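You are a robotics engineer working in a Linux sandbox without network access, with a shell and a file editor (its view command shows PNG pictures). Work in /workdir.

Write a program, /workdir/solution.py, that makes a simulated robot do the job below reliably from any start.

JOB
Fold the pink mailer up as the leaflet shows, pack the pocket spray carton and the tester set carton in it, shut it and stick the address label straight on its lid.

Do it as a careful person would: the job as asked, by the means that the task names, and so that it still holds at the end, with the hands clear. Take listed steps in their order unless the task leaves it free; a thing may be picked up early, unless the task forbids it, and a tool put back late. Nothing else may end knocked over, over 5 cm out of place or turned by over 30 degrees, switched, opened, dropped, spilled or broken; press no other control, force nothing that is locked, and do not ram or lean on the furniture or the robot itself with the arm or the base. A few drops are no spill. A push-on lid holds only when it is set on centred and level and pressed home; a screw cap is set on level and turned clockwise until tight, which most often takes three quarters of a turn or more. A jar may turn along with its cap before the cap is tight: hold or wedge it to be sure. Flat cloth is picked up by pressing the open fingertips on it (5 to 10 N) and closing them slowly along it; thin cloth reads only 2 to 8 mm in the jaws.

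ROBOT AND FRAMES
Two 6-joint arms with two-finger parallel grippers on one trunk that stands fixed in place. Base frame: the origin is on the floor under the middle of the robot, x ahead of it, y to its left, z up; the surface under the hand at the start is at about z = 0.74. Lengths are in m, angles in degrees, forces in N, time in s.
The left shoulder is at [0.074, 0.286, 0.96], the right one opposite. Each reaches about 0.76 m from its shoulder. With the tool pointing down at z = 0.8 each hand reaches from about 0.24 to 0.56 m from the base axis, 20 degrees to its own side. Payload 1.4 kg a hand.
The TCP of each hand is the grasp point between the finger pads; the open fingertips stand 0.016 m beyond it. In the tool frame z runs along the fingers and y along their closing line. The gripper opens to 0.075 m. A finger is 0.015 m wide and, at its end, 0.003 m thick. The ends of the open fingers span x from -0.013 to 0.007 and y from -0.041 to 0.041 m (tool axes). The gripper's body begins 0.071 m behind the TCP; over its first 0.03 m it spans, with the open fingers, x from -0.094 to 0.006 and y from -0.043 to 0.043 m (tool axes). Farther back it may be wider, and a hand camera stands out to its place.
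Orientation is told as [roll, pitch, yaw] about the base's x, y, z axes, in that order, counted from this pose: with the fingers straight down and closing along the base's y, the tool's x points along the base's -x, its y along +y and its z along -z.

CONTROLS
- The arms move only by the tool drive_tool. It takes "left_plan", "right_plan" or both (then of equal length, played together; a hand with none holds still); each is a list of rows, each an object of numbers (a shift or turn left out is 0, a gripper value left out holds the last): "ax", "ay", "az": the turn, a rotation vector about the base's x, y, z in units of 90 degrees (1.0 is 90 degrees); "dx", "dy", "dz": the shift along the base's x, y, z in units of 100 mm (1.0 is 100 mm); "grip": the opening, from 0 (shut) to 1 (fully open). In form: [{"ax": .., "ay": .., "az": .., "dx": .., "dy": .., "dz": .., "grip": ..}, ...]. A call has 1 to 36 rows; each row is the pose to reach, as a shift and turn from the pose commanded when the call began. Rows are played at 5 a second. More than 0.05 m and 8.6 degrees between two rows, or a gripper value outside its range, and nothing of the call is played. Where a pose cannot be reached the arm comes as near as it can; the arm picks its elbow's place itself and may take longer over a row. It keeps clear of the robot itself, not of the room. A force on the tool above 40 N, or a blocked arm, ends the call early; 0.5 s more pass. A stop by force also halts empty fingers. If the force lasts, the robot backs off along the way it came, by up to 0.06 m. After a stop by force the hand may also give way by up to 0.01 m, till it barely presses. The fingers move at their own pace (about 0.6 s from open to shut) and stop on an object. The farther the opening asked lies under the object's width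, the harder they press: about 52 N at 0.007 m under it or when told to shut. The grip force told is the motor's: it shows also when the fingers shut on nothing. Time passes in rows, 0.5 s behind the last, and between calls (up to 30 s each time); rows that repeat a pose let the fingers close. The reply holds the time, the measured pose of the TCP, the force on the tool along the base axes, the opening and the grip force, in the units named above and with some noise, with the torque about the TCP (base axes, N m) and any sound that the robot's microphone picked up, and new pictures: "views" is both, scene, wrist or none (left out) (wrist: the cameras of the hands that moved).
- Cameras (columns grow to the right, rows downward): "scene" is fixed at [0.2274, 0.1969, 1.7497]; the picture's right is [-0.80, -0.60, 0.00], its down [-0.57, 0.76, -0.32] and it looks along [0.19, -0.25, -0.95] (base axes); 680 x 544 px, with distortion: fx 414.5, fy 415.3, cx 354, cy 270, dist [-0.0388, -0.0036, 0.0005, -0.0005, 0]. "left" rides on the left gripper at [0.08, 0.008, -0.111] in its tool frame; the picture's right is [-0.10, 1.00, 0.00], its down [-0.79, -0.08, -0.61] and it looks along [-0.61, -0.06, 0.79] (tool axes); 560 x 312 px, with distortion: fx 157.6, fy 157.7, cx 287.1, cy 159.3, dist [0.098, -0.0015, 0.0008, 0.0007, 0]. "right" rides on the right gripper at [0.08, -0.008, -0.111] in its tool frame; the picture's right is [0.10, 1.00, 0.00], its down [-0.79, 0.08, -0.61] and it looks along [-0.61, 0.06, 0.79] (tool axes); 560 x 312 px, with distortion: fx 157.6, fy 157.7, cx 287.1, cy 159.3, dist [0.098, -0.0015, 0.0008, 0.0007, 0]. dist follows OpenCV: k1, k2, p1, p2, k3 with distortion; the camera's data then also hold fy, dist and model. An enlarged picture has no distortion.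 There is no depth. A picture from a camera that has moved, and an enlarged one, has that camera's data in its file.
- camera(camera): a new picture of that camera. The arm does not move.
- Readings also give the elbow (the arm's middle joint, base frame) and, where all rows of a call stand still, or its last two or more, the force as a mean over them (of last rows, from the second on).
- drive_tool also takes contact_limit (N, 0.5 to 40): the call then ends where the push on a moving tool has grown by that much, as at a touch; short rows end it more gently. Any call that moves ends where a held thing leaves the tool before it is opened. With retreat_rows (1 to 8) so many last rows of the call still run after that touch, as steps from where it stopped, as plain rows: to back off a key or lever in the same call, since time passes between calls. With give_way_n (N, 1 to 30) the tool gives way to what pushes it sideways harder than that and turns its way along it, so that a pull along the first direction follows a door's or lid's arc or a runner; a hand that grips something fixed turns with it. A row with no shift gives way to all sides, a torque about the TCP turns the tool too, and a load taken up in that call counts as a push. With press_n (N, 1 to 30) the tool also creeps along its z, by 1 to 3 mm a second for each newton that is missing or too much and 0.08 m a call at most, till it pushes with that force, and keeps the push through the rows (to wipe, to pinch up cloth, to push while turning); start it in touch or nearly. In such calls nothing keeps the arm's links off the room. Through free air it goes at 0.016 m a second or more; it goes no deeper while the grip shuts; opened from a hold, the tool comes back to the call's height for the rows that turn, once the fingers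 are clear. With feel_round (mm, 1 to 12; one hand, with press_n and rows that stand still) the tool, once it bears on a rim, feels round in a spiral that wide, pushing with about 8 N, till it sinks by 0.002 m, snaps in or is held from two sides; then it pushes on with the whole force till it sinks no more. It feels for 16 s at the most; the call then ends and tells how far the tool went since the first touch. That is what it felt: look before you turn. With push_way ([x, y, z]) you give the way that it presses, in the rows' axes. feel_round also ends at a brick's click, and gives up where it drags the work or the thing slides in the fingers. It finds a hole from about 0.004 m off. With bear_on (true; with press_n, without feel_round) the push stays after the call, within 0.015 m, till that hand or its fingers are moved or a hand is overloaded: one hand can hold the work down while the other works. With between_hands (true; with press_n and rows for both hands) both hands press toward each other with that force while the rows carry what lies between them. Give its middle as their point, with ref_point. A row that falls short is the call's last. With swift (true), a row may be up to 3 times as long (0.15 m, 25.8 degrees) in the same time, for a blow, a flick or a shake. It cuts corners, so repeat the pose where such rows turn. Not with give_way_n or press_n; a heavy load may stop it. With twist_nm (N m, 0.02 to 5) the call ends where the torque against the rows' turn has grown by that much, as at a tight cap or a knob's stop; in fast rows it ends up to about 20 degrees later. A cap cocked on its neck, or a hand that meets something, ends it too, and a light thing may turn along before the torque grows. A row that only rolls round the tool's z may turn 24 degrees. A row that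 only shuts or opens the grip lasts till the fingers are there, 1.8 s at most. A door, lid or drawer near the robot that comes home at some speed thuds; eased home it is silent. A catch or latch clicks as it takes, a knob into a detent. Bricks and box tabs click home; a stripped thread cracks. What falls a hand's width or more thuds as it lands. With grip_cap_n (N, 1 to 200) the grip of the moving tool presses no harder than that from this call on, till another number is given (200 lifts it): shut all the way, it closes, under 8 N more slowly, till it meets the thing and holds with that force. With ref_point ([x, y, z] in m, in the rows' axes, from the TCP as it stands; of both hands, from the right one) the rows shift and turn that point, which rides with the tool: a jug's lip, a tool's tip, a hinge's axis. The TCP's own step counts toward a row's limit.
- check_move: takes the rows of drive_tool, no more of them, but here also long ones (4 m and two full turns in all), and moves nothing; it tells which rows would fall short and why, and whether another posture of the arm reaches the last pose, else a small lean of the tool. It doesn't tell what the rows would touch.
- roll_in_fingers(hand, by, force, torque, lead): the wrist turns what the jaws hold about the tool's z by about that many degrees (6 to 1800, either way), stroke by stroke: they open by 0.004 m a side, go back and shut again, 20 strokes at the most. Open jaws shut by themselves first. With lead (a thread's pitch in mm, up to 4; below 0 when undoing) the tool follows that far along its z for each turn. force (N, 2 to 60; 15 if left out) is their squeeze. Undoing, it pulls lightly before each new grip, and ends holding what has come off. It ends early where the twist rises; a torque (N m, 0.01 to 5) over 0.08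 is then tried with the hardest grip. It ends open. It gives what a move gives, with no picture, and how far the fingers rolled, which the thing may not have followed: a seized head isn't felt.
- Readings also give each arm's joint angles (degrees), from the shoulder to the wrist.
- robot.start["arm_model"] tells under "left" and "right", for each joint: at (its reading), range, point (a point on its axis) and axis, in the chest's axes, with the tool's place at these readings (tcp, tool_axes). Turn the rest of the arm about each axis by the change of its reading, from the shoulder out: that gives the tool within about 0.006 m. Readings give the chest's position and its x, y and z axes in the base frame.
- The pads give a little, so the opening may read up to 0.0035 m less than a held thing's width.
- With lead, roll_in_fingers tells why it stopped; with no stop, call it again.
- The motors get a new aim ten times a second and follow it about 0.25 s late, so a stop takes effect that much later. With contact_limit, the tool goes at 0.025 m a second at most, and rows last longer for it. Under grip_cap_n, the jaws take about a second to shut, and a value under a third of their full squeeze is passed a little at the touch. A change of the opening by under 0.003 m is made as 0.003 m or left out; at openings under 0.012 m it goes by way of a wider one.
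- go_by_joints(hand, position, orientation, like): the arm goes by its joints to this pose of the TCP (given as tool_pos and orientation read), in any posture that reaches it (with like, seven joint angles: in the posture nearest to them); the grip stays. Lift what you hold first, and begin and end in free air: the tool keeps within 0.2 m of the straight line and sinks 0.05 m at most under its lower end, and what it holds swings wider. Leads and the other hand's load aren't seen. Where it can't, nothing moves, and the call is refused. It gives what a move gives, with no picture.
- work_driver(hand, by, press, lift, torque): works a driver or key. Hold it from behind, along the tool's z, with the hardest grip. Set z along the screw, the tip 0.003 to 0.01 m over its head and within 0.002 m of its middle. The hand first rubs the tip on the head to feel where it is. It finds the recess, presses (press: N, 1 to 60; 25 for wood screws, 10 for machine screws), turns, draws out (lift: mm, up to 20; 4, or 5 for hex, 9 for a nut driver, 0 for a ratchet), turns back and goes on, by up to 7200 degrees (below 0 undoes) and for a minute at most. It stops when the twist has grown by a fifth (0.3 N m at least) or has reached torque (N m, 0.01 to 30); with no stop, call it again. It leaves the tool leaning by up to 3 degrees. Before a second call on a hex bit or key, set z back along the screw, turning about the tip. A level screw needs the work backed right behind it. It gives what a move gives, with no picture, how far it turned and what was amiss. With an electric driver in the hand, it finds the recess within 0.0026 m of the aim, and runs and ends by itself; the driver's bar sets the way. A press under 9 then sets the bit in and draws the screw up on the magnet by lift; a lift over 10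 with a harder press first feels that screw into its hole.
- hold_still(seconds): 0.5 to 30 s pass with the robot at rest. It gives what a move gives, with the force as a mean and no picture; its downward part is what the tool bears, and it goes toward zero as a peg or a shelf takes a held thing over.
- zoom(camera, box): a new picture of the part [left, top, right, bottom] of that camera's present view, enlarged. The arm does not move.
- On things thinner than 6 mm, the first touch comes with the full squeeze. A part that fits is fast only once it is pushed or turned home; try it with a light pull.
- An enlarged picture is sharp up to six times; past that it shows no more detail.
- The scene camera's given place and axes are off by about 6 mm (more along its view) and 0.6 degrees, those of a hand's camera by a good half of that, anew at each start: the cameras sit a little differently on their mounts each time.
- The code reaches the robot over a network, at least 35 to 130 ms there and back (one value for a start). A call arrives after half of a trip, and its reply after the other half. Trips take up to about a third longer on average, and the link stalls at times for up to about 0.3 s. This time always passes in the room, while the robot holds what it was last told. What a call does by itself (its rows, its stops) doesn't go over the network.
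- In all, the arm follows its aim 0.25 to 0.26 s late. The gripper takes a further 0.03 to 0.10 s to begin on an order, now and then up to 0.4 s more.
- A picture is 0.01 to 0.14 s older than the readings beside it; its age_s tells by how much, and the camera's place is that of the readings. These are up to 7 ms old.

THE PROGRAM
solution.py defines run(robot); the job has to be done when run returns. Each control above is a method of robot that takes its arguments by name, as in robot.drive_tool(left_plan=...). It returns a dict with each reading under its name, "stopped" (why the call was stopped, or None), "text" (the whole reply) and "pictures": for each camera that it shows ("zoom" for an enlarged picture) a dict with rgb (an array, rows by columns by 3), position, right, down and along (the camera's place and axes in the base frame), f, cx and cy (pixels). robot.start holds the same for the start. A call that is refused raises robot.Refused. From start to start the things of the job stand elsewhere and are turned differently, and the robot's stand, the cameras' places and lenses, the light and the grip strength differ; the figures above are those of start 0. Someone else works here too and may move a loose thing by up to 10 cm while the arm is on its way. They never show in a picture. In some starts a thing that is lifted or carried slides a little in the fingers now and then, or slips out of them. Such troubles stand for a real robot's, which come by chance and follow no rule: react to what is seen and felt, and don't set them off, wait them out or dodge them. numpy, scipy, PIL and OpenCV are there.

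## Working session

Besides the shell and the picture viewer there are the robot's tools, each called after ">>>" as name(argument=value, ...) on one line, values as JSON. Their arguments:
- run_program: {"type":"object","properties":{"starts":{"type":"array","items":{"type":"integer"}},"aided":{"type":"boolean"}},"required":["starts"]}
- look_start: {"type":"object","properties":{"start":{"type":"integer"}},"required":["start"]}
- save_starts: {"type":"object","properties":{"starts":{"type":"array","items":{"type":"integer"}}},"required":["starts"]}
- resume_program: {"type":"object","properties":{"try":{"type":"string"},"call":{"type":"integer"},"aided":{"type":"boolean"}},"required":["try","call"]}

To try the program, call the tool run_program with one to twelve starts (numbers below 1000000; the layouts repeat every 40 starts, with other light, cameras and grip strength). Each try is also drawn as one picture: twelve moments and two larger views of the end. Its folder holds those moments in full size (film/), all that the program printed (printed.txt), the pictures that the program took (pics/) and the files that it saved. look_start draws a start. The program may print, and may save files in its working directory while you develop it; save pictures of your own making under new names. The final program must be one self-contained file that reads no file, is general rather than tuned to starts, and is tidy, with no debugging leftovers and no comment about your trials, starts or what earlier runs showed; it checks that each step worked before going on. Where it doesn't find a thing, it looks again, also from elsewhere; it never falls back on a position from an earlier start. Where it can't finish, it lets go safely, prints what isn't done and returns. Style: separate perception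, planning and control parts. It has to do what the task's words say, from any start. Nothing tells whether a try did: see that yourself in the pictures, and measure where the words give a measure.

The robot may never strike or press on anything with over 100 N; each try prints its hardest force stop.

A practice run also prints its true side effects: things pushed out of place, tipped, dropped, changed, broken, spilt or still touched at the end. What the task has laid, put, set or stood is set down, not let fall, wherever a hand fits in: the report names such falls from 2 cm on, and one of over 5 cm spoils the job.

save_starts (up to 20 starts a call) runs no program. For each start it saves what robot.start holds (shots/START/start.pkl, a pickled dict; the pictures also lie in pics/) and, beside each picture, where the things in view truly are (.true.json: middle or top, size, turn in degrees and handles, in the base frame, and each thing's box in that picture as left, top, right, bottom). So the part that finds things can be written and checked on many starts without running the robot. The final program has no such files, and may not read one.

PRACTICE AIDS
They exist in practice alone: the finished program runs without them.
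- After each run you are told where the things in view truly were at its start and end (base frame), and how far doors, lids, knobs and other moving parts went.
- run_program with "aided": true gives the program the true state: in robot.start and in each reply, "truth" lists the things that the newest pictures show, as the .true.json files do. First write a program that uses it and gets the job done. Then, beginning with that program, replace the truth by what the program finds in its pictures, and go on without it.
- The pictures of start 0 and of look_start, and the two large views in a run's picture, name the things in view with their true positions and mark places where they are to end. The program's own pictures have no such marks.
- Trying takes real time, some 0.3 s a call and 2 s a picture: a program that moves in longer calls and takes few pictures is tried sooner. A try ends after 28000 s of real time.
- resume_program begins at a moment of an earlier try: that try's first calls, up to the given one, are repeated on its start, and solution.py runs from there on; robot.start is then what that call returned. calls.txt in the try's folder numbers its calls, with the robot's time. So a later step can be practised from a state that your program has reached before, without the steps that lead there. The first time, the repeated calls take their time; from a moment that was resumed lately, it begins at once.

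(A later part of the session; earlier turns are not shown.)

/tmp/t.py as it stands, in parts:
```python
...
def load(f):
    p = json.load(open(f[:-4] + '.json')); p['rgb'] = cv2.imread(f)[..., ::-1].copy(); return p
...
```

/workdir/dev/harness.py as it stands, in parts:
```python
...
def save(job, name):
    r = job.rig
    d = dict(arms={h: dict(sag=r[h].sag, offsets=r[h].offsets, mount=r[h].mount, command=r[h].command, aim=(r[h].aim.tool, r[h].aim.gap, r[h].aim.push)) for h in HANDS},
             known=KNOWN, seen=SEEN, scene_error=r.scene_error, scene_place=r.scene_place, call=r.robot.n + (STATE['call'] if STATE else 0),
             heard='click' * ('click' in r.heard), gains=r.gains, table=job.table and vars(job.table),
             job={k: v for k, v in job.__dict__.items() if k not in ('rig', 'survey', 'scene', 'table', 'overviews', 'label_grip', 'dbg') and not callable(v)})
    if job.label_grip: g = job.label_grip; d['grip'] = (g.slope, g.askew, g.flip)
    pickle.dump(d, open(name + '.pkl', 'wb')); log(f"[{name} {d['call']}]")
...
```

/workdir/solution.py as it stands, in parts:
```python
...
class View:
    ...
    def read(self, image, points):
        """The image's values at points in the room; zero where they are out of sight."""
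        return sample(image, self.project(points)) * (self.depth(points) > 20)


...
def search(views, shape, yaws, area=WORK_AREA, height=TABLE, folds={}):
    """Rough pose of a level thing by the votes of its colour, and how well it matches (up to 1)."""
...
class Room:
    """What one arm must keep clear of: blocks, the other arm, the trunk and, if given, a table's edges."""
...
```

View /tmp/m308a.png

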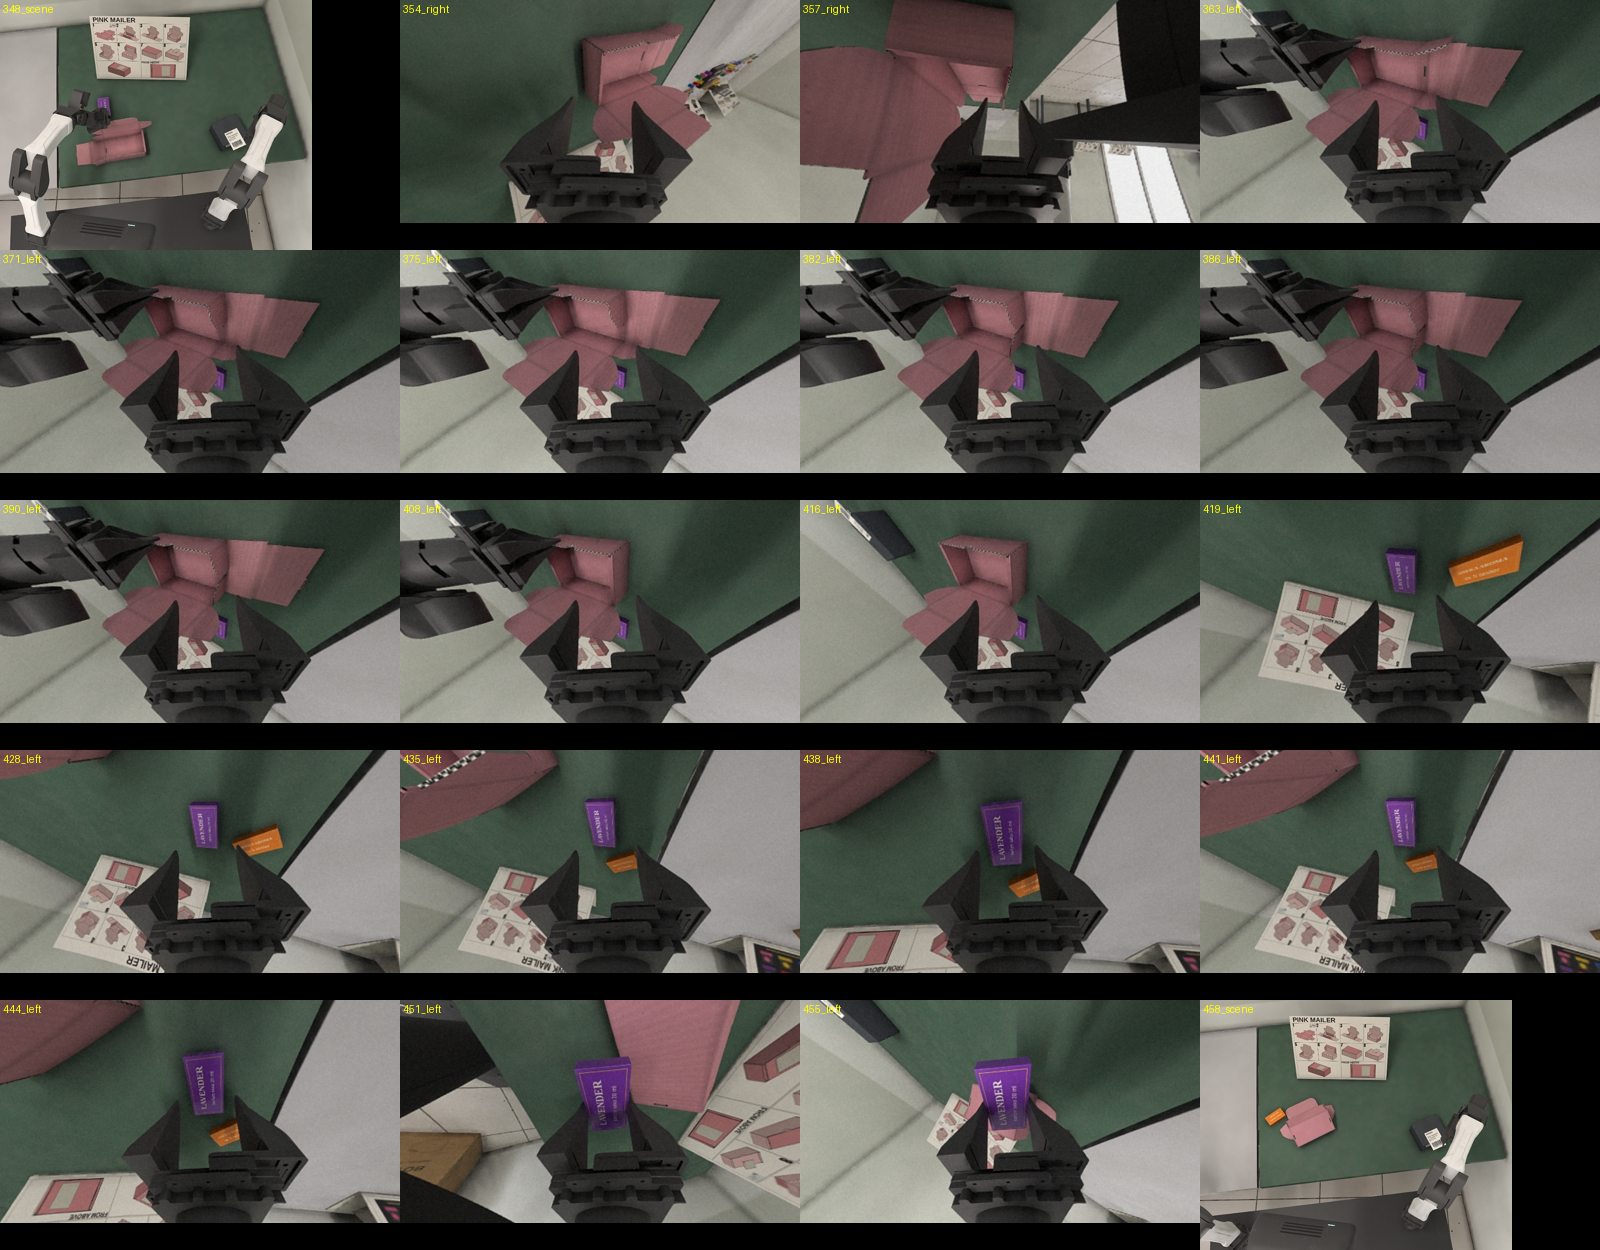

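View /tmp/m308b.png

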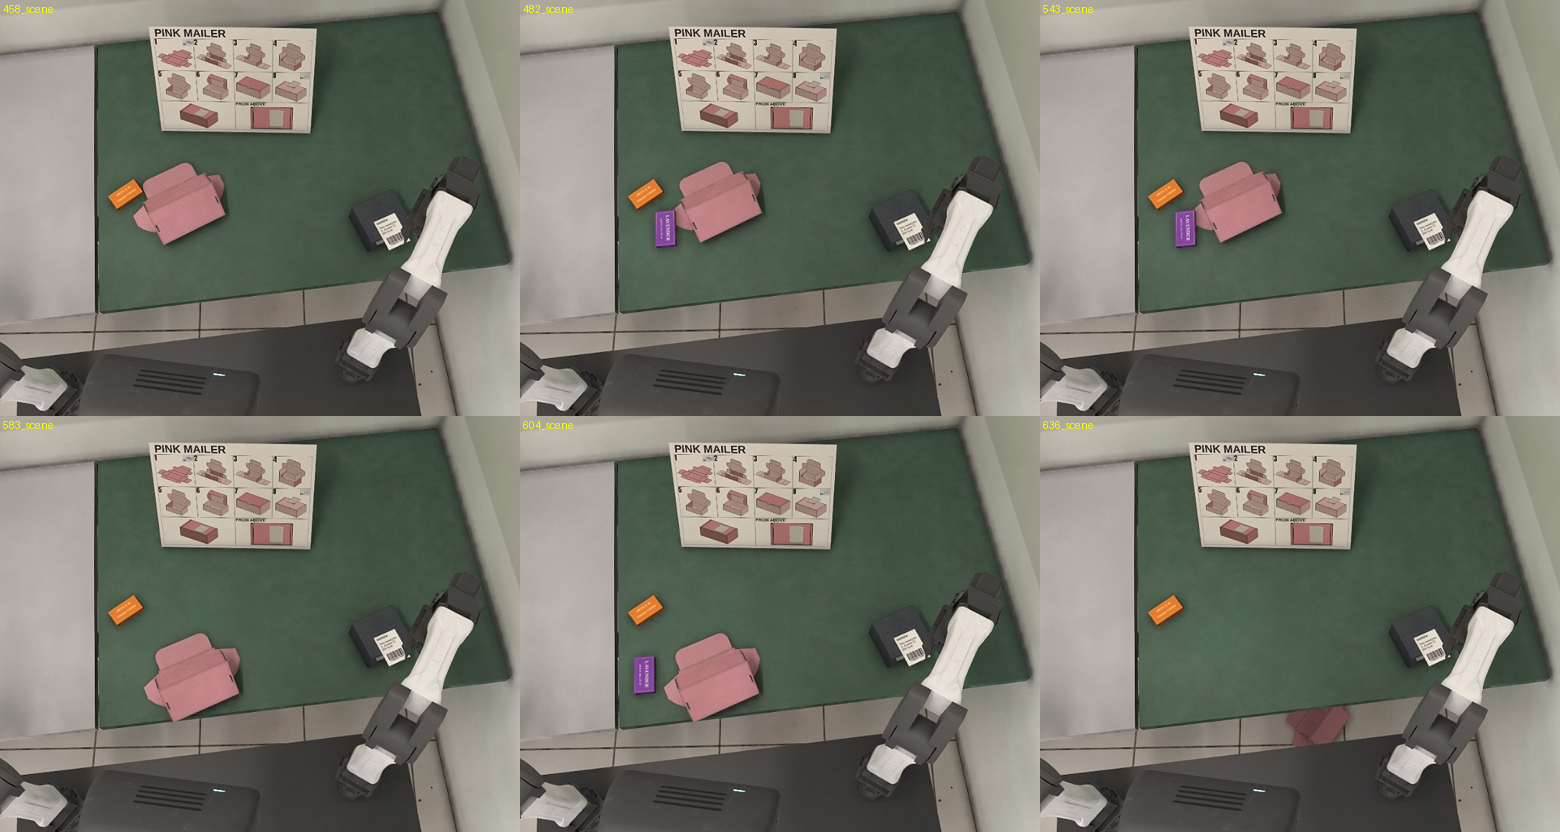

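View /tmp/m_ends.png

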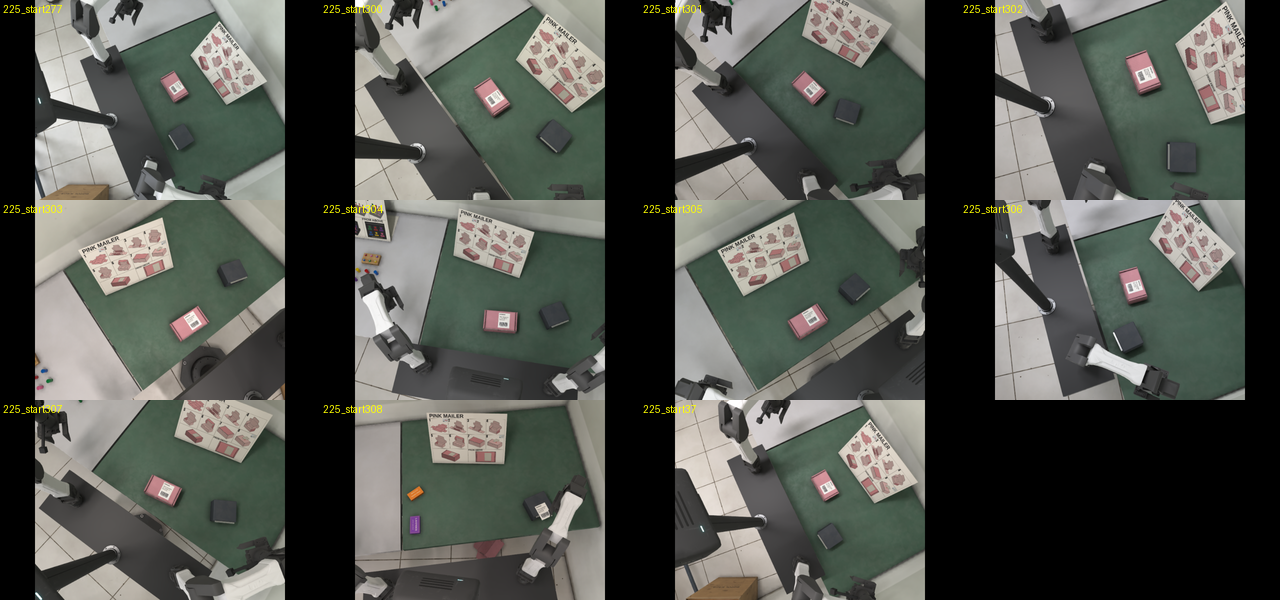

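View /tmp/m_inside.png

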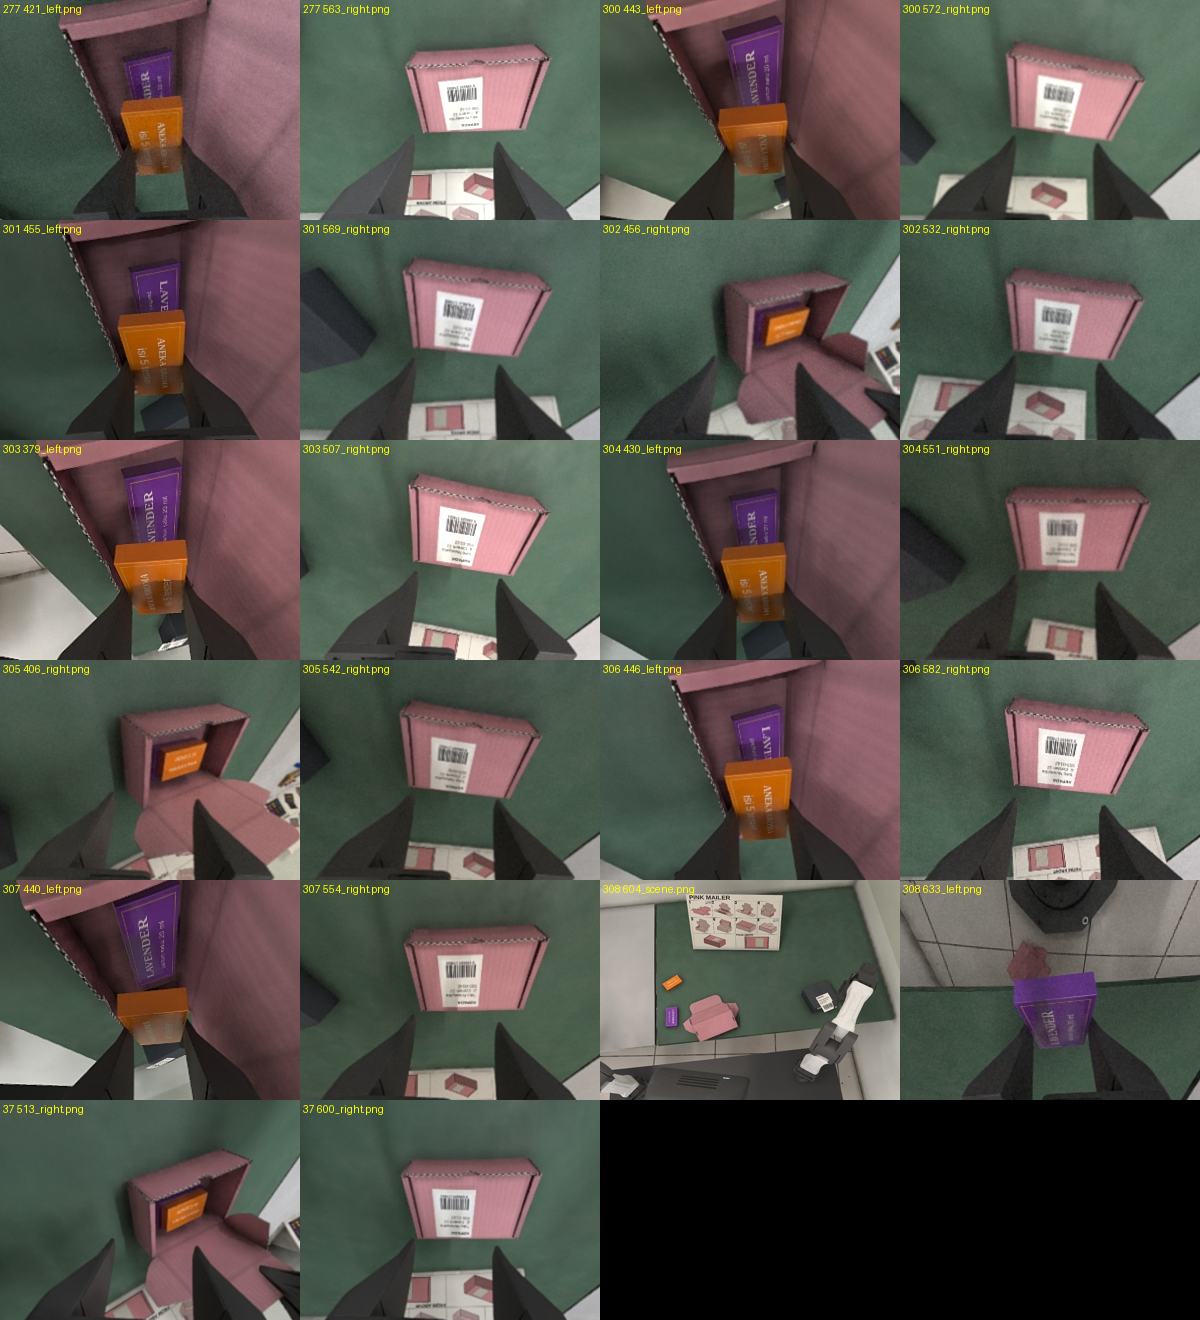

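```bash
cd /workdir; ls src; grep -n "^def \|^class \|    def " src/*pack* src/*carton* 2>/dev/null | head -60; sed -n '383,432p' runs/225_start308/calls.txt | tr '\n' ';'
```

```text
a_base.py
b_arm.py
c_see.py
e_plan.py
f_moves.py
f_places.py
g_ctrl.py
h_job.py
i_eyes.py
j_steps.py
k_run.py
383 794.9 s camera;384 795.6 s check_move;385 798.6 s drive_tool;386 804.6 s drive_tool;387 806.2 s drive_tool;388 806.5 s check_move;389 809.0 s drive_tool;390 809.1 s camera;391 809.5 s check_move;392 811.7 s drive_tool;393 811.8 s camera;394 812.4 s check_move;395 814.8 s drive_tool;396 814.9 s camera;397 815.4 s check_move;398 817.6 s drive_tool;399 817.7 s camera;400 819.5 s drive_tool;401 822.5 s drive_tool;402 823.7 s drive_tool;403 824.8 s check_move;404 832.8 s drive_tool;405 834.4 s drive_tool;406 834.5 s camera;407 835.6 s check_move;408 842.8 s drive_tool;409 842.9 s camera;410 845.7 s check_move;411 849.5 s drive_tool;412 849.5 s camera;413 849.9 s check_move;414 854.0 s drive_tool;415 854.1 s camera;416 857.5 s check_move;417 861.8 s drive_tool;418 861.9 s camera;419 866.7 s check_move;420 870.8 s drive_tool;421 872.2 s drive_tool;422 873.8 s drive_tool;423 875.4 s drive_tool;424 876.2 s drive_tool;425 877.6 s drive_tool;426 879.2 s drive_tool;427 880.0 s drive_tool;428 880.4 s check_move;429 884.4 s drive_tool;430 884.7 s check_move;431 888.4 s drive_tool;432 888.5 s camera;
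```

```bash
cd /workdir; f=$(grep -l "is not where it was" src/*.py); echo $f; for g in $f; do wc -l $g; done; grep -n "is not where it was" src/*.py; python - <<'E'
import json
for n in "416_left 419_left 428_left 435_left 438_left 441_left 444_left 451_left 455_left".split():
    d=json.load(open(f'runs/225_start308/pics/{n}.json')); print(n,[round(x,3) for x in d['position']],[round(x,2) for x in d['along']])
E
```

```text
src/i_eyes.py
211 src/i_eyes.py
src/i_eyes.py:121:                    'the mailer is not where it was')
src/i_eyes.py:127:        require(agreement(views, MAILER, *fit) > 0.5, 'the mailer is not where it was')
416_left [0.294, 0.184, 0.943] [0.72, -0.43, -0.55]
419_left [0.449, 0.138, 0.93] [0.84, -0.18, -0.51]
428_left [0.425, 0.167, 0.961] [0.71, -0.23, -0.66]
435_left [0.356, 0.23, 0.956] [0.71, -0.23, -0.66]
438_left [0.402, 0.171, 0.918] [0.58, -0.05, -0.81]
441_left [0.358, 0.229, 0.959] [0.71, -0.23, -0.67]
444_left [0.4, 0.17, 0.921] [0.58, -0.06, -0.81]
451_left [0.384, 0.076, 0.957] [0.16, -0.57, -0.81]
455_left [0.248, 0.168, 0.913] [0.85, -0.33, -0.42]
```

```bash
cd /workdir; sed -n 60,211p src/i_eyes.py; grep -n "^def \|    def " src/j_steps.py; cat src/k_run.py
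```

```text
                view = self.look_from(hand, apply(survey.blank, (0, 20, 0)), *look)
                used += survey.add_picture(view, rough)
                if rough:
                    self.overviews.append(view)
                elif k % 3 == 0:
                    survey.add_fingertips(self.rig.view(hand, FINGERTIP_BOX))
                survey.settle()
            self.park(hand)
            require(used >= len(looks) / 2, f'the {hand} camera does not make out the blank')
        self.base, after = survey.blank, locate([self.overview()], MAILER, survey.blank)
        if after and apart(after[0], self.base) > 8:
            survey.forget_placing()
            raise Failure('the blank was moved')

    def find_thing(self, name, views):
        if name == 'label':
            self.places[name] = self.find(SHAPES[name], range(-180, 0, 9), views, ['right'], TABLE + FEEDER[2], 0.72)
        else:
            self.places[name] = self.find(SHAPES[name], range(0, 180, 9), views, ['left'])

    def find_things(self):
        for view in self.overviews:
            self.rig.place_again(view)
        for name in SHAPES:
            self.find_thing(name, self.overviews)
        self.look_at('label')
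        self.table = Table(self.overviews, self.obstacles() + mailer_blocks(self.base, {}))

    def loose_folds(self):
        """The creases that may have sprung a little, with the degrees by which they may be off."""
        if self.folds.get('inner-', 0) > 80:
            return {'lid': 3, **{name: 6 for name in ('tuck', 'wing+', 'wing-') if name in self.folds}}
        walls = FRONT_EARS_SPRUNG if self.folds.get('inner+', 0) > 80 else WALLS_UP
        return {name: 3 for name in walls if name in self.folds}

    def view_of(self, hand, point, *lean_of_hand):
        self.let_go(hand)
        self.travel(hand, Stop(plan_look(self.room(hand), point, *lean_of_hand), FULL_GAP))
        return self.rig.view(hand)

    def mailer_view(self, camera, height=20):
        middle, crosswise = self.base[:3, 3] + UP * height, abs(self.base[0, 0])
        if camera == 'left' and crosswise > 0.7 and 'right' not in self.holds:
            return self.view_of(camera, middle + (-110, -40, 0), 5)
        if camera in HANDS:
            return self.view_of(camera, middle + (-55 * crosswise, SIDE[camera] * 50, 0), 35)
        surroundings = apply(self.base, np.c_[arc((0, 0), 250, 0, 330, 12), np.zeros(12)])
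        return self.rig.view('scene', self.overview().box_round(surroundings))

    def spot_mailer(self, views):
        found = locate(views, MAILER, self.base, self.folds, self.loose_folds())
        if found:
            self.base, self.folds = found
        return bool(found)

    def look(self, hand):
        """Find the mailer anew with this hand's camera, if need be with the scene camera's help."""
        if not self.spot_mailer([self.mailer_view(hand)]):
            self.park(hand)
            views = [self.rig.view('scene'), self.look_from(hand, self.base[:3, 3], 300, 20, 12, 0)]
            require(self.spot_mailer(views) and self.spot_mailer([self.mailer_view(hand)]),
                    'the mailer is not where it was')
        return MAILER, self.base, self.folds

    def measure(self, cameras, creases, angles, height):
        views = [self.mailer_view(camera, height) for camera in cameras]
        fit = fit_fold(views, self.base, self.folds, self.loose_folds(), creases, angles)
        require(agreement(views, MAILER, *fit) > 0.5, 'the mailer is not where it was')
        self.base, self.folds = fit

    @contextmanager
    def folding(self, cameras, creases, aim, angles, height=20):
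        """Whether the moves inside go well or not, the creases that they bend are measured afterwards."""
        try:
            yield
        except Failure:
            self.stand_clear()
        self.folds = {**self.folds, **dict.fromkeys(creases, aim)}
        self.measure(cameras, creases, angles, height)

    def look_at(self, name):
        """Find a carton or the label anew from close by; search the table if it is gone."""
        hand, shape = 'right' if name == 'label' else 'left', SHAPES[name]
        for attempt in range(4):
            place = self.places[name]
            view = self.view_of(hand, place[:3, 3], 10 * attempt)
            view.clear &= 1 - view.cover([apply(panel_frames(self.base, self.folds)['front'], PANELS['front'].outline)])
            found = locate([view], shape, place)
            if found:
                self.places[name] = found[0]
                if apart(found[0], place) < 40:
                    return shape, found[0], {}
            else:
                self.find_thing(name, [self.overview()] * (attempt % 2 == 0))
        raise Failure(f'the {name} cannot be made out')

    def check_cartons(self):
        """Look again at those of the waiting cartons that seem to have been moved."""
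        waiting = [name for name in CARTONS if name in self.places]
        views = [self.rig.view('scene')] if waiting else []
        for name in waiting:
            if agreement(views, SHAPES[name], self.places[name]) < -0.2:
                self.look_at(name)
                self.park('left')

    def look_at_hovering_label(self):
        """The level shift that puts the far edge of the label in the jaws over its place on the lid.

        The more the camera looks across the label, the less it is trusted in that direction."""
        shape, meant = SHAPES['label'], self.base @ LABEL_HOVERING
        view = self.rig.view('scene', self.overviews[-1].box_round(apply(self.base, BASE_CORNERS * 1.4 + UP * WALL)))
        found, agreed = refine_with_height(view, shape, meant, 20, 1.5)
        view.clear &= 1 - view.cover([apply(found, shape.faces['top'].outline * 1.2)])
        base = refine([view], MAILER, self.base, self.folds)[0]
        shift = (apply(base @ LABEL_HOVERING, FAR_EDGE) - apply(found, FAR_EDGE)) * (1, 1, 0) * (agreed > 12)
        across, sight = base[:3, 0], unit(found[:3, 3] - view.frame[:3, 3])
        return shift - across * (shift @ across) * (sight @ across) ** 2

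    def look_at_lid(self):
        """Find the label that lies on the shut mailer, and the mailer under it."""
        for inward in (0, 25):
            meant = self.base @ LABEL_SPOT
            views = [self.view_of('right', meant[:3, 3], inward)]
            found = locate(views, SHAPES['label'], meant)
            if found:
                bases = self.base, found[0] @ inverse(LABEL_SPOT)
                self.base = max((refine(views, MAILER, base, self.folds) for base in bases),
                                key=lambda fit: fit[2])[0]
                return SHAPES['label'], found[0], {}
        raise Failure('the label is not seen on the lid')

    def approach(self, hand, sight, way_of, seen=None):
        """Go to the start of a way that is given in a thing's axes, and give the rest of it.

        `sight` looks at the thing, unless it was just `seen`, and again if it seems moved on arrival."""
        before = None
        for _ in range(4):
            shape, place, folds = seen or sight()
            way = way_of()
            self.travel(hand, way[0].placed(place))
            view = self.rig.view(hand)
            if (before is not None and apart(before, place) < 6) or not was_moved([view], shape, place, folds):
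                if shape is not MAILER:
                    closer, agreed = refine_with_height(view, shape, place, 14, 4)
                    place = closer if agreed > 40 else place
                return [stop.placed(place) for stop in way[1:]]
            before, seen = place, None
        raise Failure('a thing does not lie still')

    def approach_mailer(self, hand, way_of, looked=False):
        seen = (MAILER, self.base, self.folds) if looked else None
        return self.approach(hand, lambda: self.look(hand), way_of, seen)
21:    def __init__(self, robot):
25:    def strayed(self):
29:    def steepening_to_press(self):
36:    def hold(self, hand, place, path=None):
38:        def way():
54:    def slide(self, hand, path):
61:    def require_card(self, hand):
64:    def route(self, stage, mover, leeway=0):
80:    def pull(self, tools):
98:    def drag(self, path):
111:    def lay_out_blank(self):
122:    def bring(self, stage, hand, place):
132:    def carton_room(self, name):
136:    def draw_nearer(self, name):
148:    def get_within_reach(self, name, goal_of):
155:    def has_carton(self, name):
158:    def pick_up(self, name, goal_of):
160:        def plan():
163:        def way():
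177:    def carrying(self, name, held):
196:    def set_down(self, name, low):
200:    def put_aside(self, name, swept):
218:    def __init__(self, robot):
222:    def raise_back_wall(self):
241:    def get_under_front_wall(self, under):
256:    def raise_front_wall(self):
271:    def fold_ear(self, hand, wall, least):
279:    def fold_ears(self, hand, least):
289:    def scoop_side_flap(self, hand):
302:    def seat_tab(self, hand):
313:    def roll_side_wall(self, hand):
334:    def lock_side_wall(self, hand):
342:    def pack(self, name):
356:    def fold_wing(self, hand):
365:    def fold_tuck(self, hand):
375:    def anchor_aside(self, hand):
379:    def reopen_lid(self, hand):
388:    def ready_lid(self, hand):
396:    def shut_lid(self, hand):
417:    def way_to_label(self):
429:    def take_label(self):
435:    def lay_label(self):
444:    def press_label(self):
449:    def get_ready(self):
455:    def fold_walls(self):
459:    def fold_sides(self):
469:    def pack_cartons(self):
473:    def shut(self):
481:    def label(self):


def run(robot):
    job = Job(robot)
    to_do = {'laying out the blank': job.get_ready, 'raising the front and back walls': job.fold_walls,
             'folding the side walls': job.fold_sides, 'packing the cartons': job.pack_cartons,
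             'shutting the lid': job.shut, 'sticking on the label': job.label}
    try:
        for name in list(to_do):
            to_do[name]()
            del to_do[name]
    except Exception as trouble:
        print(f'Stopped: {trouble}. Not done: {", ".join(to_do)}.')
    job.stand_clear()
```

```bash
cd /workdir; awk '/^def .*carton|^def pack|^def fetch|^def clear|^def park|^def put/{p=1} /^def /{if($0 !~ /carton|pack|fetch|clear|park|put|take|pick|lay_in/)p=0} p' src/j_steps.py | head -260
```

```text
(no output)
```

```bash
cd /workdir; sed -n '1,35p;125,216p;340,355p;455,490p' src/j_steps.py; grep -n -A22 "def persist\|def retry\|def attempt\|def stand_clear\|def keep_trying\|def tries" src/*.py | cut -d- -f3- | head -90
```

```text
# ============================================================== control: the steps

DRAG_FORCE = 13
STUCK = 35
CARTON_GRIP = 20
WEDGE_GRIP = 5
DOUBLE_WALL = 9
EAR_WELL_IN = 77
EAR_IN = 66
EAR_ANGLES = range(-70, 125, 5)
AJAR = 25
PRISED_LID = 4
SKIMMING = 2


class Handling(Eyes):
    """Taking hold of the mailer and the cartons and moving them about."""

    def __init__(self, robot):
        super().__init__(robot)
        self.berth = None

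    def strayed(self):
        """Whether the mailer has left the place that it was brought to."""
        return apart(self.base, self.berth) > 30

    def steepening_to_press(self):
        """The left hand's command lies far beyond it while it presses on the base, and must clear the trunk too."""
        trunk, choices = Room('left', hand_balls(0), []), steepening(self.base) + np.arange(0, 26, 5)
        commands = [self.rig['left'].command_for(hold_down_way('left', steeper)[-1].placed(self.base))
                    for steeper in choices]
        return choices[np.minimum(trunk.clearances(np.array(commands))[:, -1], 6).argmax()]

        mover = Stage(stage.facing, self.folds, {hand: pinch_way(hand, place, self.folds, steeper)[-1:]})
        path = self.route(stage, mover)
        self.berth = self.base
        self.hold(hand, place, path)
        if steeper > 4:
            self.let_go(hand)

    def carton_room(self, name):
        blocks = self.obstacles(name) + mailer_blocks(self.base, self.folds)
        return Room('left', hand_balls(CARTONS[name][1] + 20), blocks)

    def draw_nearer(self, name):
        """Press on a carton that cannot be gripped where it lies, and slide it to a better place."""
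        top = apply(self.places[name], UP * CARTONS[name][2])
        shift, rotation = plan_nudge(self.carton_room(name), self.table, top)
        pull = unit(shift)
        above, down, pressed = press_on(top, rotation, 7)
        self.travel('left', above.moved(UP * 15))
        self.go('left', above, down, pressed, pressed.moved(shift, push=pressed.push + pull * 3, speed=50),
                Stop(push=pressed.push))
        self.places[name] = pose(shift) @ self.places[name]
        self.back_off('left', UP * 40)

    def get_within_reach(self, name, goal_of):
        for _ in range(4):
            if plan_carry(self.carton_room(name), name, self.places[name], goal_of())[0] > 0:
                break
            self.draw_nearer(name)
            self.look_at(name)

    def has_carton(self, name):
        return abs(self.rig['left'].gap - CARTONS[name][1]) < 6

    def pick_up(self, name, goal_of):
        """Lift a carton by a grip that suits its goal. Gives the tool in its axes, and the goal."""
        def plan():
            return plan_carry(self.carton_room(name), name, self.places[name], goal_of())

        def way():
            ease, held, _ = plan()
            require(ease >= 0, f'the {name} carton cannot be reached')
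            grip = Stop(held, CARTONS[name][1] + 20, speed=50)
            return [grip.moved(UP * 35), grip.moved(UP * 24), grip]

        self.get_within_reach(name, goal_of)
        above, grip = self.approach('left', lambda: self.look_at(name), way, (SHAPES[name], self.places[name], {}))
        self.go('left', above, grip)
        self.go('left', Stop(gap=0, rest=1.2), grip_cap_n=CARTON_GRIP)
        self.go('left', grip.moved(UP * 25, gap=0))
        return plan()[1:]

    @contextmanager
    def carrying(self, name, held):
        """The moves inside take a lifted carton to its goal, where it is let go; or else it is put back."""
        arm, origin = self.rig['left'], self.places.pop(name)
        arm.cargo = carton_balls(name, held)
        try:
            require(self.has_carton(name), f'the {name} carton slipped from the fingers')
            yield
        except Failure:
            self.places[name] = origin
            if self.has_carton(name):
                above, low = setting_way(origin, held, 25)
                self.travel('left', above)
                self.go('left', low)
            raise
        finally:
            arm.cargo = NO_BALLS
            self.go('left', Stop(gap=CARTONS[name][1] + 5, rest=0.6), grip_cap_n=FULL_GRIP)
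            self.back_off('left', (arm.tool @ inverse(held))[:3, 2] * 80)

    def set_down(self, name, low):
        require(self.has_carton(name), f'the {name} carton slipped from the fingers')
        self.go('left', low)

    def put_aside(self, name, swept):
        self.park('right')
        self.look_at(name)
        self.get_within_reach(name, lambda: self.places[name])
        spot = plan_parking(self.carton_room(name), name, self.table, self.places, swept)
        held, goal = self.pick_up(name, lambda: spot)
        with self.carrying(name, held):
            above, low = setting_way(pose(UP * 1.5) @ goal, held, 25)
            self.travel('left', above)
            self.set_down(name, low)
            self.places[name] = goal
        self.look_at(name)
        self.park('left')


class Job(Handling):
    """The steps of the leaflet. Each looks at what it has done and fails if that is not right."""
        self.park(hand)

    def pack(self, name):
        self.park('right')
        self.look('left')
        self.look_at(name)
        if not in_tray(name, self.places[name], self.base):
            held, goal = self.pick_up(name, lambda: packed_place(name, self.base))
            goal = inverse(self.base) @ goal
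            with self.carrying(name, held):
                self.set_down(name, *self.approach_mailer('left', lambda: setting_way(goal, held, 70), True))
                self.places[name] = self.base @ pose(goal[:3, 3] * (1, 1, 0) + UP * RESTING_HEIGHT[name])
            self.look_at(name)
        require(in_tray(name, self.places[name], self.base), f'the {name} carton is not in the mailer')
        del self.places[name]

    def fold_walls(self):
        self.insist(self.raise_back_wall, tries=5)
        self.insist(self.raise_front_wall)

    def fold_sides(self):
        for hand in ('right', 'left'):
            self.insist(self.bring, side_stage(hand), OTHER[hand], 'front')
            with suppress(Failure):
                self.insist(self.fold_ears, hand, EAR_WELL_IN)
            self.insist(self.fold_ears, hand, EAR_IN)
            self.insist(self.roll_side_wall, hand)
            self.insist(self.lock_side_wall, hand)
        self.folds.update(TRAY)

    def pack_cartons(self):
        for name in CARTONS:
            self.insist(self.pack, name, tries=4)

    def shut(self):
        hand, self.label_grip = plan_finish(self.table, self.places['label'])
        self.insist(self.bring, lid_stage(hand, self.label_grip), OTHER[hand], 'tuck')
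        self.insist(self.fold_wing, hand)
        self.insist(self.fold_wing, OTHER[hand])
        self.insist(self.fold_tuck, hand)
        self.insist(self.shut_lid, hand, tries=5)

    def label(self):
        self.insist(self.take_label)
        self.insist(self.lay_label, tries=1)
        self.insist(self.press_label, tries=2)
src/h_job.py:83:    def stand_clear(self):
        """Take the load off both hands, free them and park them."""
        for hand in HANDS:
            arm = self.rig[hand]
            arm.cargo = NO_BALLS
            with suppress(Failure):
                cramped = Room(hand, hand_balls(arm.gap), []).clearances(arm.tool[None]).min() < 30
                steeper = about(arm.tip, (0, 15, 0)) @ pose(UP * arm.gap / 6) if cramped else np.eye(4)
                self.go(hand, Stop(steeper @ arm.tool))
                pinches = arm.aim.gap < arm.gap - 0.5
                if hand not in self.holds and (pinches or self.room(hand).clearances(arm.tool[None]).min() < 5):
                    self.go(hand, Stop(gap=min(arm.gap + 14, FULL_GAP), rest=0.4))
                    self.back_off(hand, UP * 15 - arm.tool[:3, 2] * 50)
        for hand in HANDS * 2:
            with suppress(Failure):
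                self.park(hand)

    def insist(self, step, *details, tries=3):
        """Do a step, which checks its own result, until it has worked."""
        for attempt in range(1, tries + 1):
            try:
                return step(*details)
            except Failure:
```

```bash
cd /workdir; grep -n -A32 "^def plan_pick\|^def plan_carton\|^def plan_aside\|^def plan_draw\|^def aside\|^def way_to_carton\|^def plan_nearer" src/*.py | sed 's/^src\/[a-z_]*.py[-:][0-9]*[-:]//' | head -200
```

```text
(no output)
```

```bash
cd /workdir; python - <<'E'
import re,glob
src=open('solution.py').read()
for n in ['plan_nudge','plan_parking','plan_carry','plan_look','mailer_blocks','press_on','hand_balls']:
    m=re.search(r'^def %s\(.*?(?=^\S)'%n,src,re.S|re.M); print(m.group(0).rstrip() if m else n+' ?'); print()
for n in ['travel','insist','room','back_off']:
    m=re.search(r'^    def %s\(.*?(?=^    def |^\S|^    @)'%n,src,re.S|re.M); print(m.group(0).rstrip() if m else n+' ?'); print()
m=re.search(r'^class Room.*?(?=^(def|class) )',src,re.S|re.M); print(m.group(0))
E
sed -n '368,384p' runs/225_start308/calls.txt | tr '\n' ';'
```

```text
def plan_nudge(room, table, top):
    """A shift that takes a carton into the open near the arm, and the tool's axes for pressing on its top."""
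    def merit(shift):
        path = top + np.linspace(0.3, 1, 4)[:, None] * shift
        clearance = min(table.inset(path).min(), *(block.distance(path).min() for block in room.blocks))
        return min(clearance, 65) * 3 - np.linalg.norm((top + shift)[:2] - HANDY_SPOT)

    def ease(axes):
        tools = np.array([tip_at(top + step, axes) for step in (0, UP * 14, shift)])
        return min(12, joint_room('left', tools).min(), room.clearances(tools).min() - 5)

    shift = max((vec(*way, 0) for length in (40, 70, 100) for way in arc((0, 0), length, 0, 340, 18)), key=merit)
    return shift, max((lean('left', 0, forward, yaw) for forward in (15, 0, 30, -15, 45, 60)
                       for yaw in (0, -30, 30, -60)), key=ease)

def plan_parking(room, name, table, places, swept):
    """A pose for a carton clear of what will be swept, from which it can be packed later."""
    outline = np.vstack([face.edge for face in SHAPES[name].faces.values()])[::4]
    spots = np.array([flat_pose(x, y, yaw) for x in range(200, 640, 15) for y in range(-150, 450, 15)
                      for yaw in range(0, 180, 30)])
    spots = spots[table.inset(apply(spots, outline)).min(1) > 0]
    points = apply(spots, outline)
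    spans, nearest = cKDTree(swept[:, :2]).query(points[..., :2], 3)
    clearance = (spans - swept[nearest, 3]).min((1, 2))
    clearance[cKDTree(swept[:, :2]).query(spots[:, :2, 3])[0] < 35] = -50
    for block in [table] + [thing_block(other, place) for other, place in places.items() if other != name]:
        clearance = np.minimum(clearance, block.distance(points).min(1) - 8)
    merit = (np.minimum(clearance, 20) + np.minimum(clearance, 50) / 5
             + np.minimum(table.inset(points).min(1), 30) / 3
             - np.linalg.norm(spots[:, :2, 3] - HANDY_SPOT, axis=1) / 40)
    box = packed_place(name, flat_pose(*BEST_SPOT, LID_AWAY))
    for spot in spots[np.argsort(-merit)[:400]]:
        if (plan_carry(room, name, places[name], spot)[0] > 0 and plan_carry(room, name, spot, box)[0] > 0):
            return spot
    raise Failure('there is no room to put a carton aside')

def plan_carry(room, name, start, goal):
    """How much room the best grip leaves, the tool in the carton's axes, and the goal either way round."""
    options = []
    for spin in (0, 180):
        for tilt in (0, 12, 24, 36):
            held = tip_at(UP * (CARTONS[name][2] - GRIP_DEPTH), turn((0, 0, spin)) @ lean('left', 0, tilt))
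            for end in (goal, goal @ flat_shift((0, 0, 180))):
                tools = np.array([start @ held, end @ held])
                clearances = room.clearances(tools)
                ease = min(joint_room(room.hand, np.vstack([tools, pose(UP * 50) @ tools])).min() - 4,
                           clearances[0].min(), clearances[:, -1].min() - 15)
                options.append((min(ease, 12) - abs(tilt - 12) / 12, held, end))
    return max(options, key=lambda option: option[0])

def plan_look(room, target, inward, forward=10, yaw=0):
    """A pose from which the hand's camera has a point in view, as near the given lean as there is room."""
    options = [(abs(more) / 15 + abs(ahead) / 10 + abs(distance - 115) / 25,
                lean(room.hand, inward + more, forward + ahead, yaw), distance)
               for more in (0, -15, 15, -30) for ahead in (0, -10, 12, 24) for distance in (115, 85, 150, 200)]
    tools = np.array([tip_at(target - rotation[:, 2] * distance, rotation) for _, rotation, distance in options])
    costs = (shortfall(room.clearances(tools).min(1), 22, 4) + shortfall(joint_room(room.hand, tools), 10, 2)
             + [option[0] for option in options])
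    return tools[costs.argmin()]

def mailer_blocks(base, folds):
    blocks = []
    for name, frame in panel_frames(base, folds).items():
        low, high = PANELS[name].outline.min(0), PANELS[name].outline.max(0)
        blocks.append(Block(frame @ pose((low + high) / 2), high - low + UP * CARD))
    return blocks

def press_on(point, rotation, force):
    """Come down gently on a point and push."""
    down = touch(point, rotation, speed=LANDING)
    return [down.moved(UP * 14), down, down.but(push=UP * -force)]

def hand_balls(gap):
    """Balls (x, y, z, radius) in tool axes that fill the hand and its camera."""
    finger = [(1, 12, 5.5), (-3, 0, 8), (-4, -15, 11), (-22, -16, 10), (-8, -36, 14),
              (-36, -36, 14), (-9, -55, 16), (-42, -55, 16), (-78, -55, 15)]
    wide = max(43, gap / 2 + 28) - 15
    return np.array(
        [(x, s * (gap / 2 + radius * (0.4 - z / 110)), z, radius)
         for x, z, radius in finger for s in (1, -1)]
        + [(x, y, -73, 16) for x in (-80, -56, -32, -8) for y in (-wide, 0, wide)]
        + [(-44, 0, -105, 31), (-44, 0, -132, 31), (*WRIST, 46),
           (25, 0, -100, 12), (55, 0, -112, 12), (85, 0, -118, 24)])

    def travel(self, hand, goal):
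        """Through free air to a stop."""
        arm = self.rig[hand]
        gap = arm.aim.gap if goal.gap is None or len(arm.cargo) else goal.gap
        room = self.room(hand, max(gap, arm.gap))
        best = np.inf, None
        for path in plan_travel(room, arm.aim.tool, goal.tool)[:6]:
            gaps = np.interp(range(len(path)), (len(path) * 0.3, len(path) * 0.7), (arm.aim.gap, gap))
            way = [Stop(tool, opening, speed=190) for tool, opening in zip(path, gaps)] + [Stop(goal.tool, gap)]
            best = min(best, (self.rig.would_miss(hand, way), way), key=lambda option: option[0])
            if best[0] == 0:
                break
        require(best[0] < SHORTFALL, f'the {hand} hand cannot get where it is needed')
        self.go(hand, *best[1], **({} if len(arm.cargo) else {'grip_cap_n': FULL_GRIP}))
        self.rig.confirm_command(hand)
        arm.learn_sag()

    def insist(self, step, *details, tries=3):
        """Do a step, which checks its own result, until it has worked."""
        for attempt in range(1, tries + 1):
            try:
                return step(*details)
            except Failure:
                if attempt == tries:
                    raise
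                self.stand_clear()

    def room(self, hand, gap=FULL_GAP):
        other = self.rig[OTHER[hand]]
        blocks = [TABLE_TOP, *self.obstacles()]
        if self.base is not None:
            blocks += mailer_blocks(self.base, self.folds)
        return Room(hand, self.rig[hand].balls(gap), blocks, arm_balls(
            other.hand, other.aim.tool[None], np.vstack([GUARD_BALL, hand_balls(other.gap)])),
            self.table if len(self.rig[hand].cargo) else None)

    def back_off(self, hand, shift):
        """Ease the push, then draw back."""
        here = Stop(self.rig[hand].tool)
        self.go(hand, here, here.moved(shift))

class Room:
    """What one arm must keep clear of: blocks, the other arm, the trunk and, if given, a table's edges."""

    def __init__(self, hand, on_hand, blocks, other=None, table=None):
        self.hand, self.blocks, self.other, self.table = hand, blocks, other, table
        self.on_hand = np.vstack([GUARD_BALL, on_hand])

    def clearances(self, tools):
        """For each pose of a stack, the distance to each thing; the trunk comes last."""
        centres, radii = arm_balls(self.hand, tools, self.on_hand)
        found = [(block.distance(centres[:, 1:]) - radii[1:]).min(1) for block in self.blocks]
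        if self.other:
            spans = np.linalg.norm(centres[:, :, None] - self.other[0][0], axis=-1)
            found.append((spans - radii[:, None] - self.other[1]).min((1, 2)))
        if self.table:
            found.append(self.table.inset(apply(tools, TIP)) / 2)
        found.append((TRUNK.distance(centres) - radii).min(1))
        return np.stack(found, 1)



368 762.4 s check_move;369 768.9 s drive_tool;370 769.2 s check_move;371 772.9 s drive_tool;372 772.9 s camera;373 773.7 s check_move;374 777.0 s drive_tool;375 777.1 s camera;376 778.4 s check_move;377 783.3 s drive_tool;378 784.1 s go_by_joints;379 789.2 s drive_tool;380 790.8 s drive_tool;381 791.8 s check_move;382 794.9 s drive_tool;383 794.9 s camera;384 795.6 s check_move;
```

```bash
cd /workdir; python - <<'E'
from PIL import Image, ImageDraw
names="416_left 419_left 428_left 435_left".split()
m=Image.new('RGB',(560*3,312*2+0))
for i,n in enumerate(names):
    im=Image.open(f'runs/225_start308/pics/{n}.png').convert('RGB')
    ImageDraw.Draw(im).text((3,3),n,fill=(255,255,0)); m.paste(im,((i%2)*560,(i//2)*312))
im=Image.open('runs/225_start308/film/08_754s.png').convert('RGB'); im.thumbnail((560,624)); m.paste(im,(1120,0))
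m.save('/tmp/m308c.png')
E
```

```text
(no output)
```

View /tmp/m308c.png

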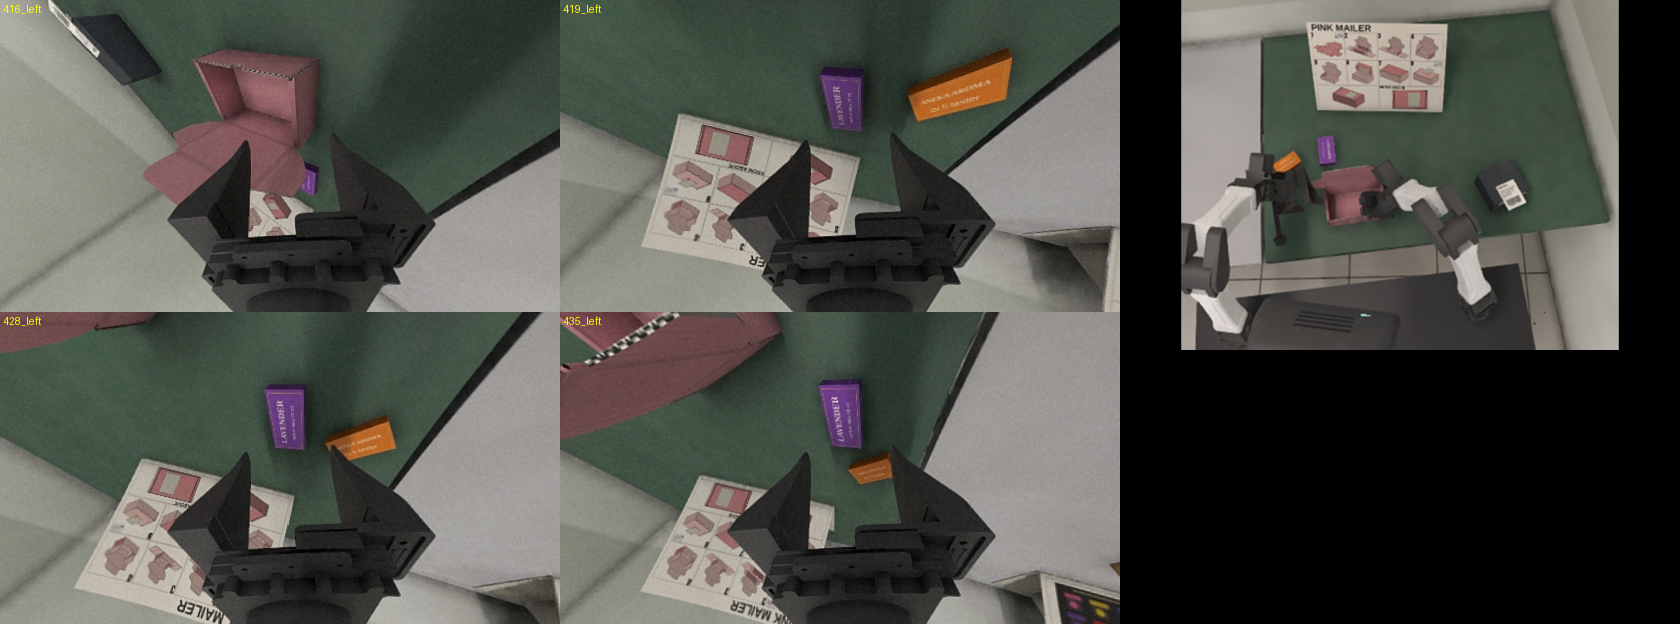

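```bash
cd /workdir; python - <<'E'
from PIL import Image, ImageDraw
import glob,os
import numpy as np, cv2
# every left-hand picture in which a carton sits between the fingers, per try
rows=[]
for d in sorted(glob.glob('runs/225_start*')):
    if d.endswith('308'): continue
    held=[]
    for f in sorted(glob.glob(d+'/pics/*_left.png')):
        im=np.array(Image.open(f).convert('RGB')); h=cv2.cvtColor(im,cv2.COLOR_RGB2HSV)[110:190,262:320]
        s=h[...,1]>110
        o=((h[...,0]>6)&(h[...,0]<22)&s).mean(); p=((h[...,0]>120)&(h[...,0]<150)&s).mean()
        if max(o,p)>0.45: held.append(os.path.basename(f)[:3]+('o' if o>p else 'p'))
    print(d,held)
fs=[f for f in sorted(glob.glob('runs/225_start307/pics/*.png')) if 425<=int(os.path.basename(f)[:3])<=475][:12]
m=Image.new('RGB',(400*4,230*3))
for i,f in enumerate(fs):
    im=Image.open(f).convert('RGB'); im.thumbnail((400,230)); ImageDraw.Draw(im).text((3,3),os.path.basename(f),fill=(255,255,0)); m.paste(im,((i%4)*400,(i//4)*230))
m.save('/tmp/m307.png')
E
cmp solution.py final_225.py && echo same
```

```text
runs/225_start277 ['421o']
runs/225_start300 ['414p', '443o']
runs/225_start301 ['432p', '455o']
runs/225_start302 ['367p', '390o', '397o']
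runs/225_start303 ['356p', '379o']
runs/225_start304 ['408p', '430o']
runs/225_start305 ['372p', '395o']
runs/225_start306 ['417p', '420p', '423p', '446o']
runs/225_start307 []
runs/225_start37 ['434o']
same
```

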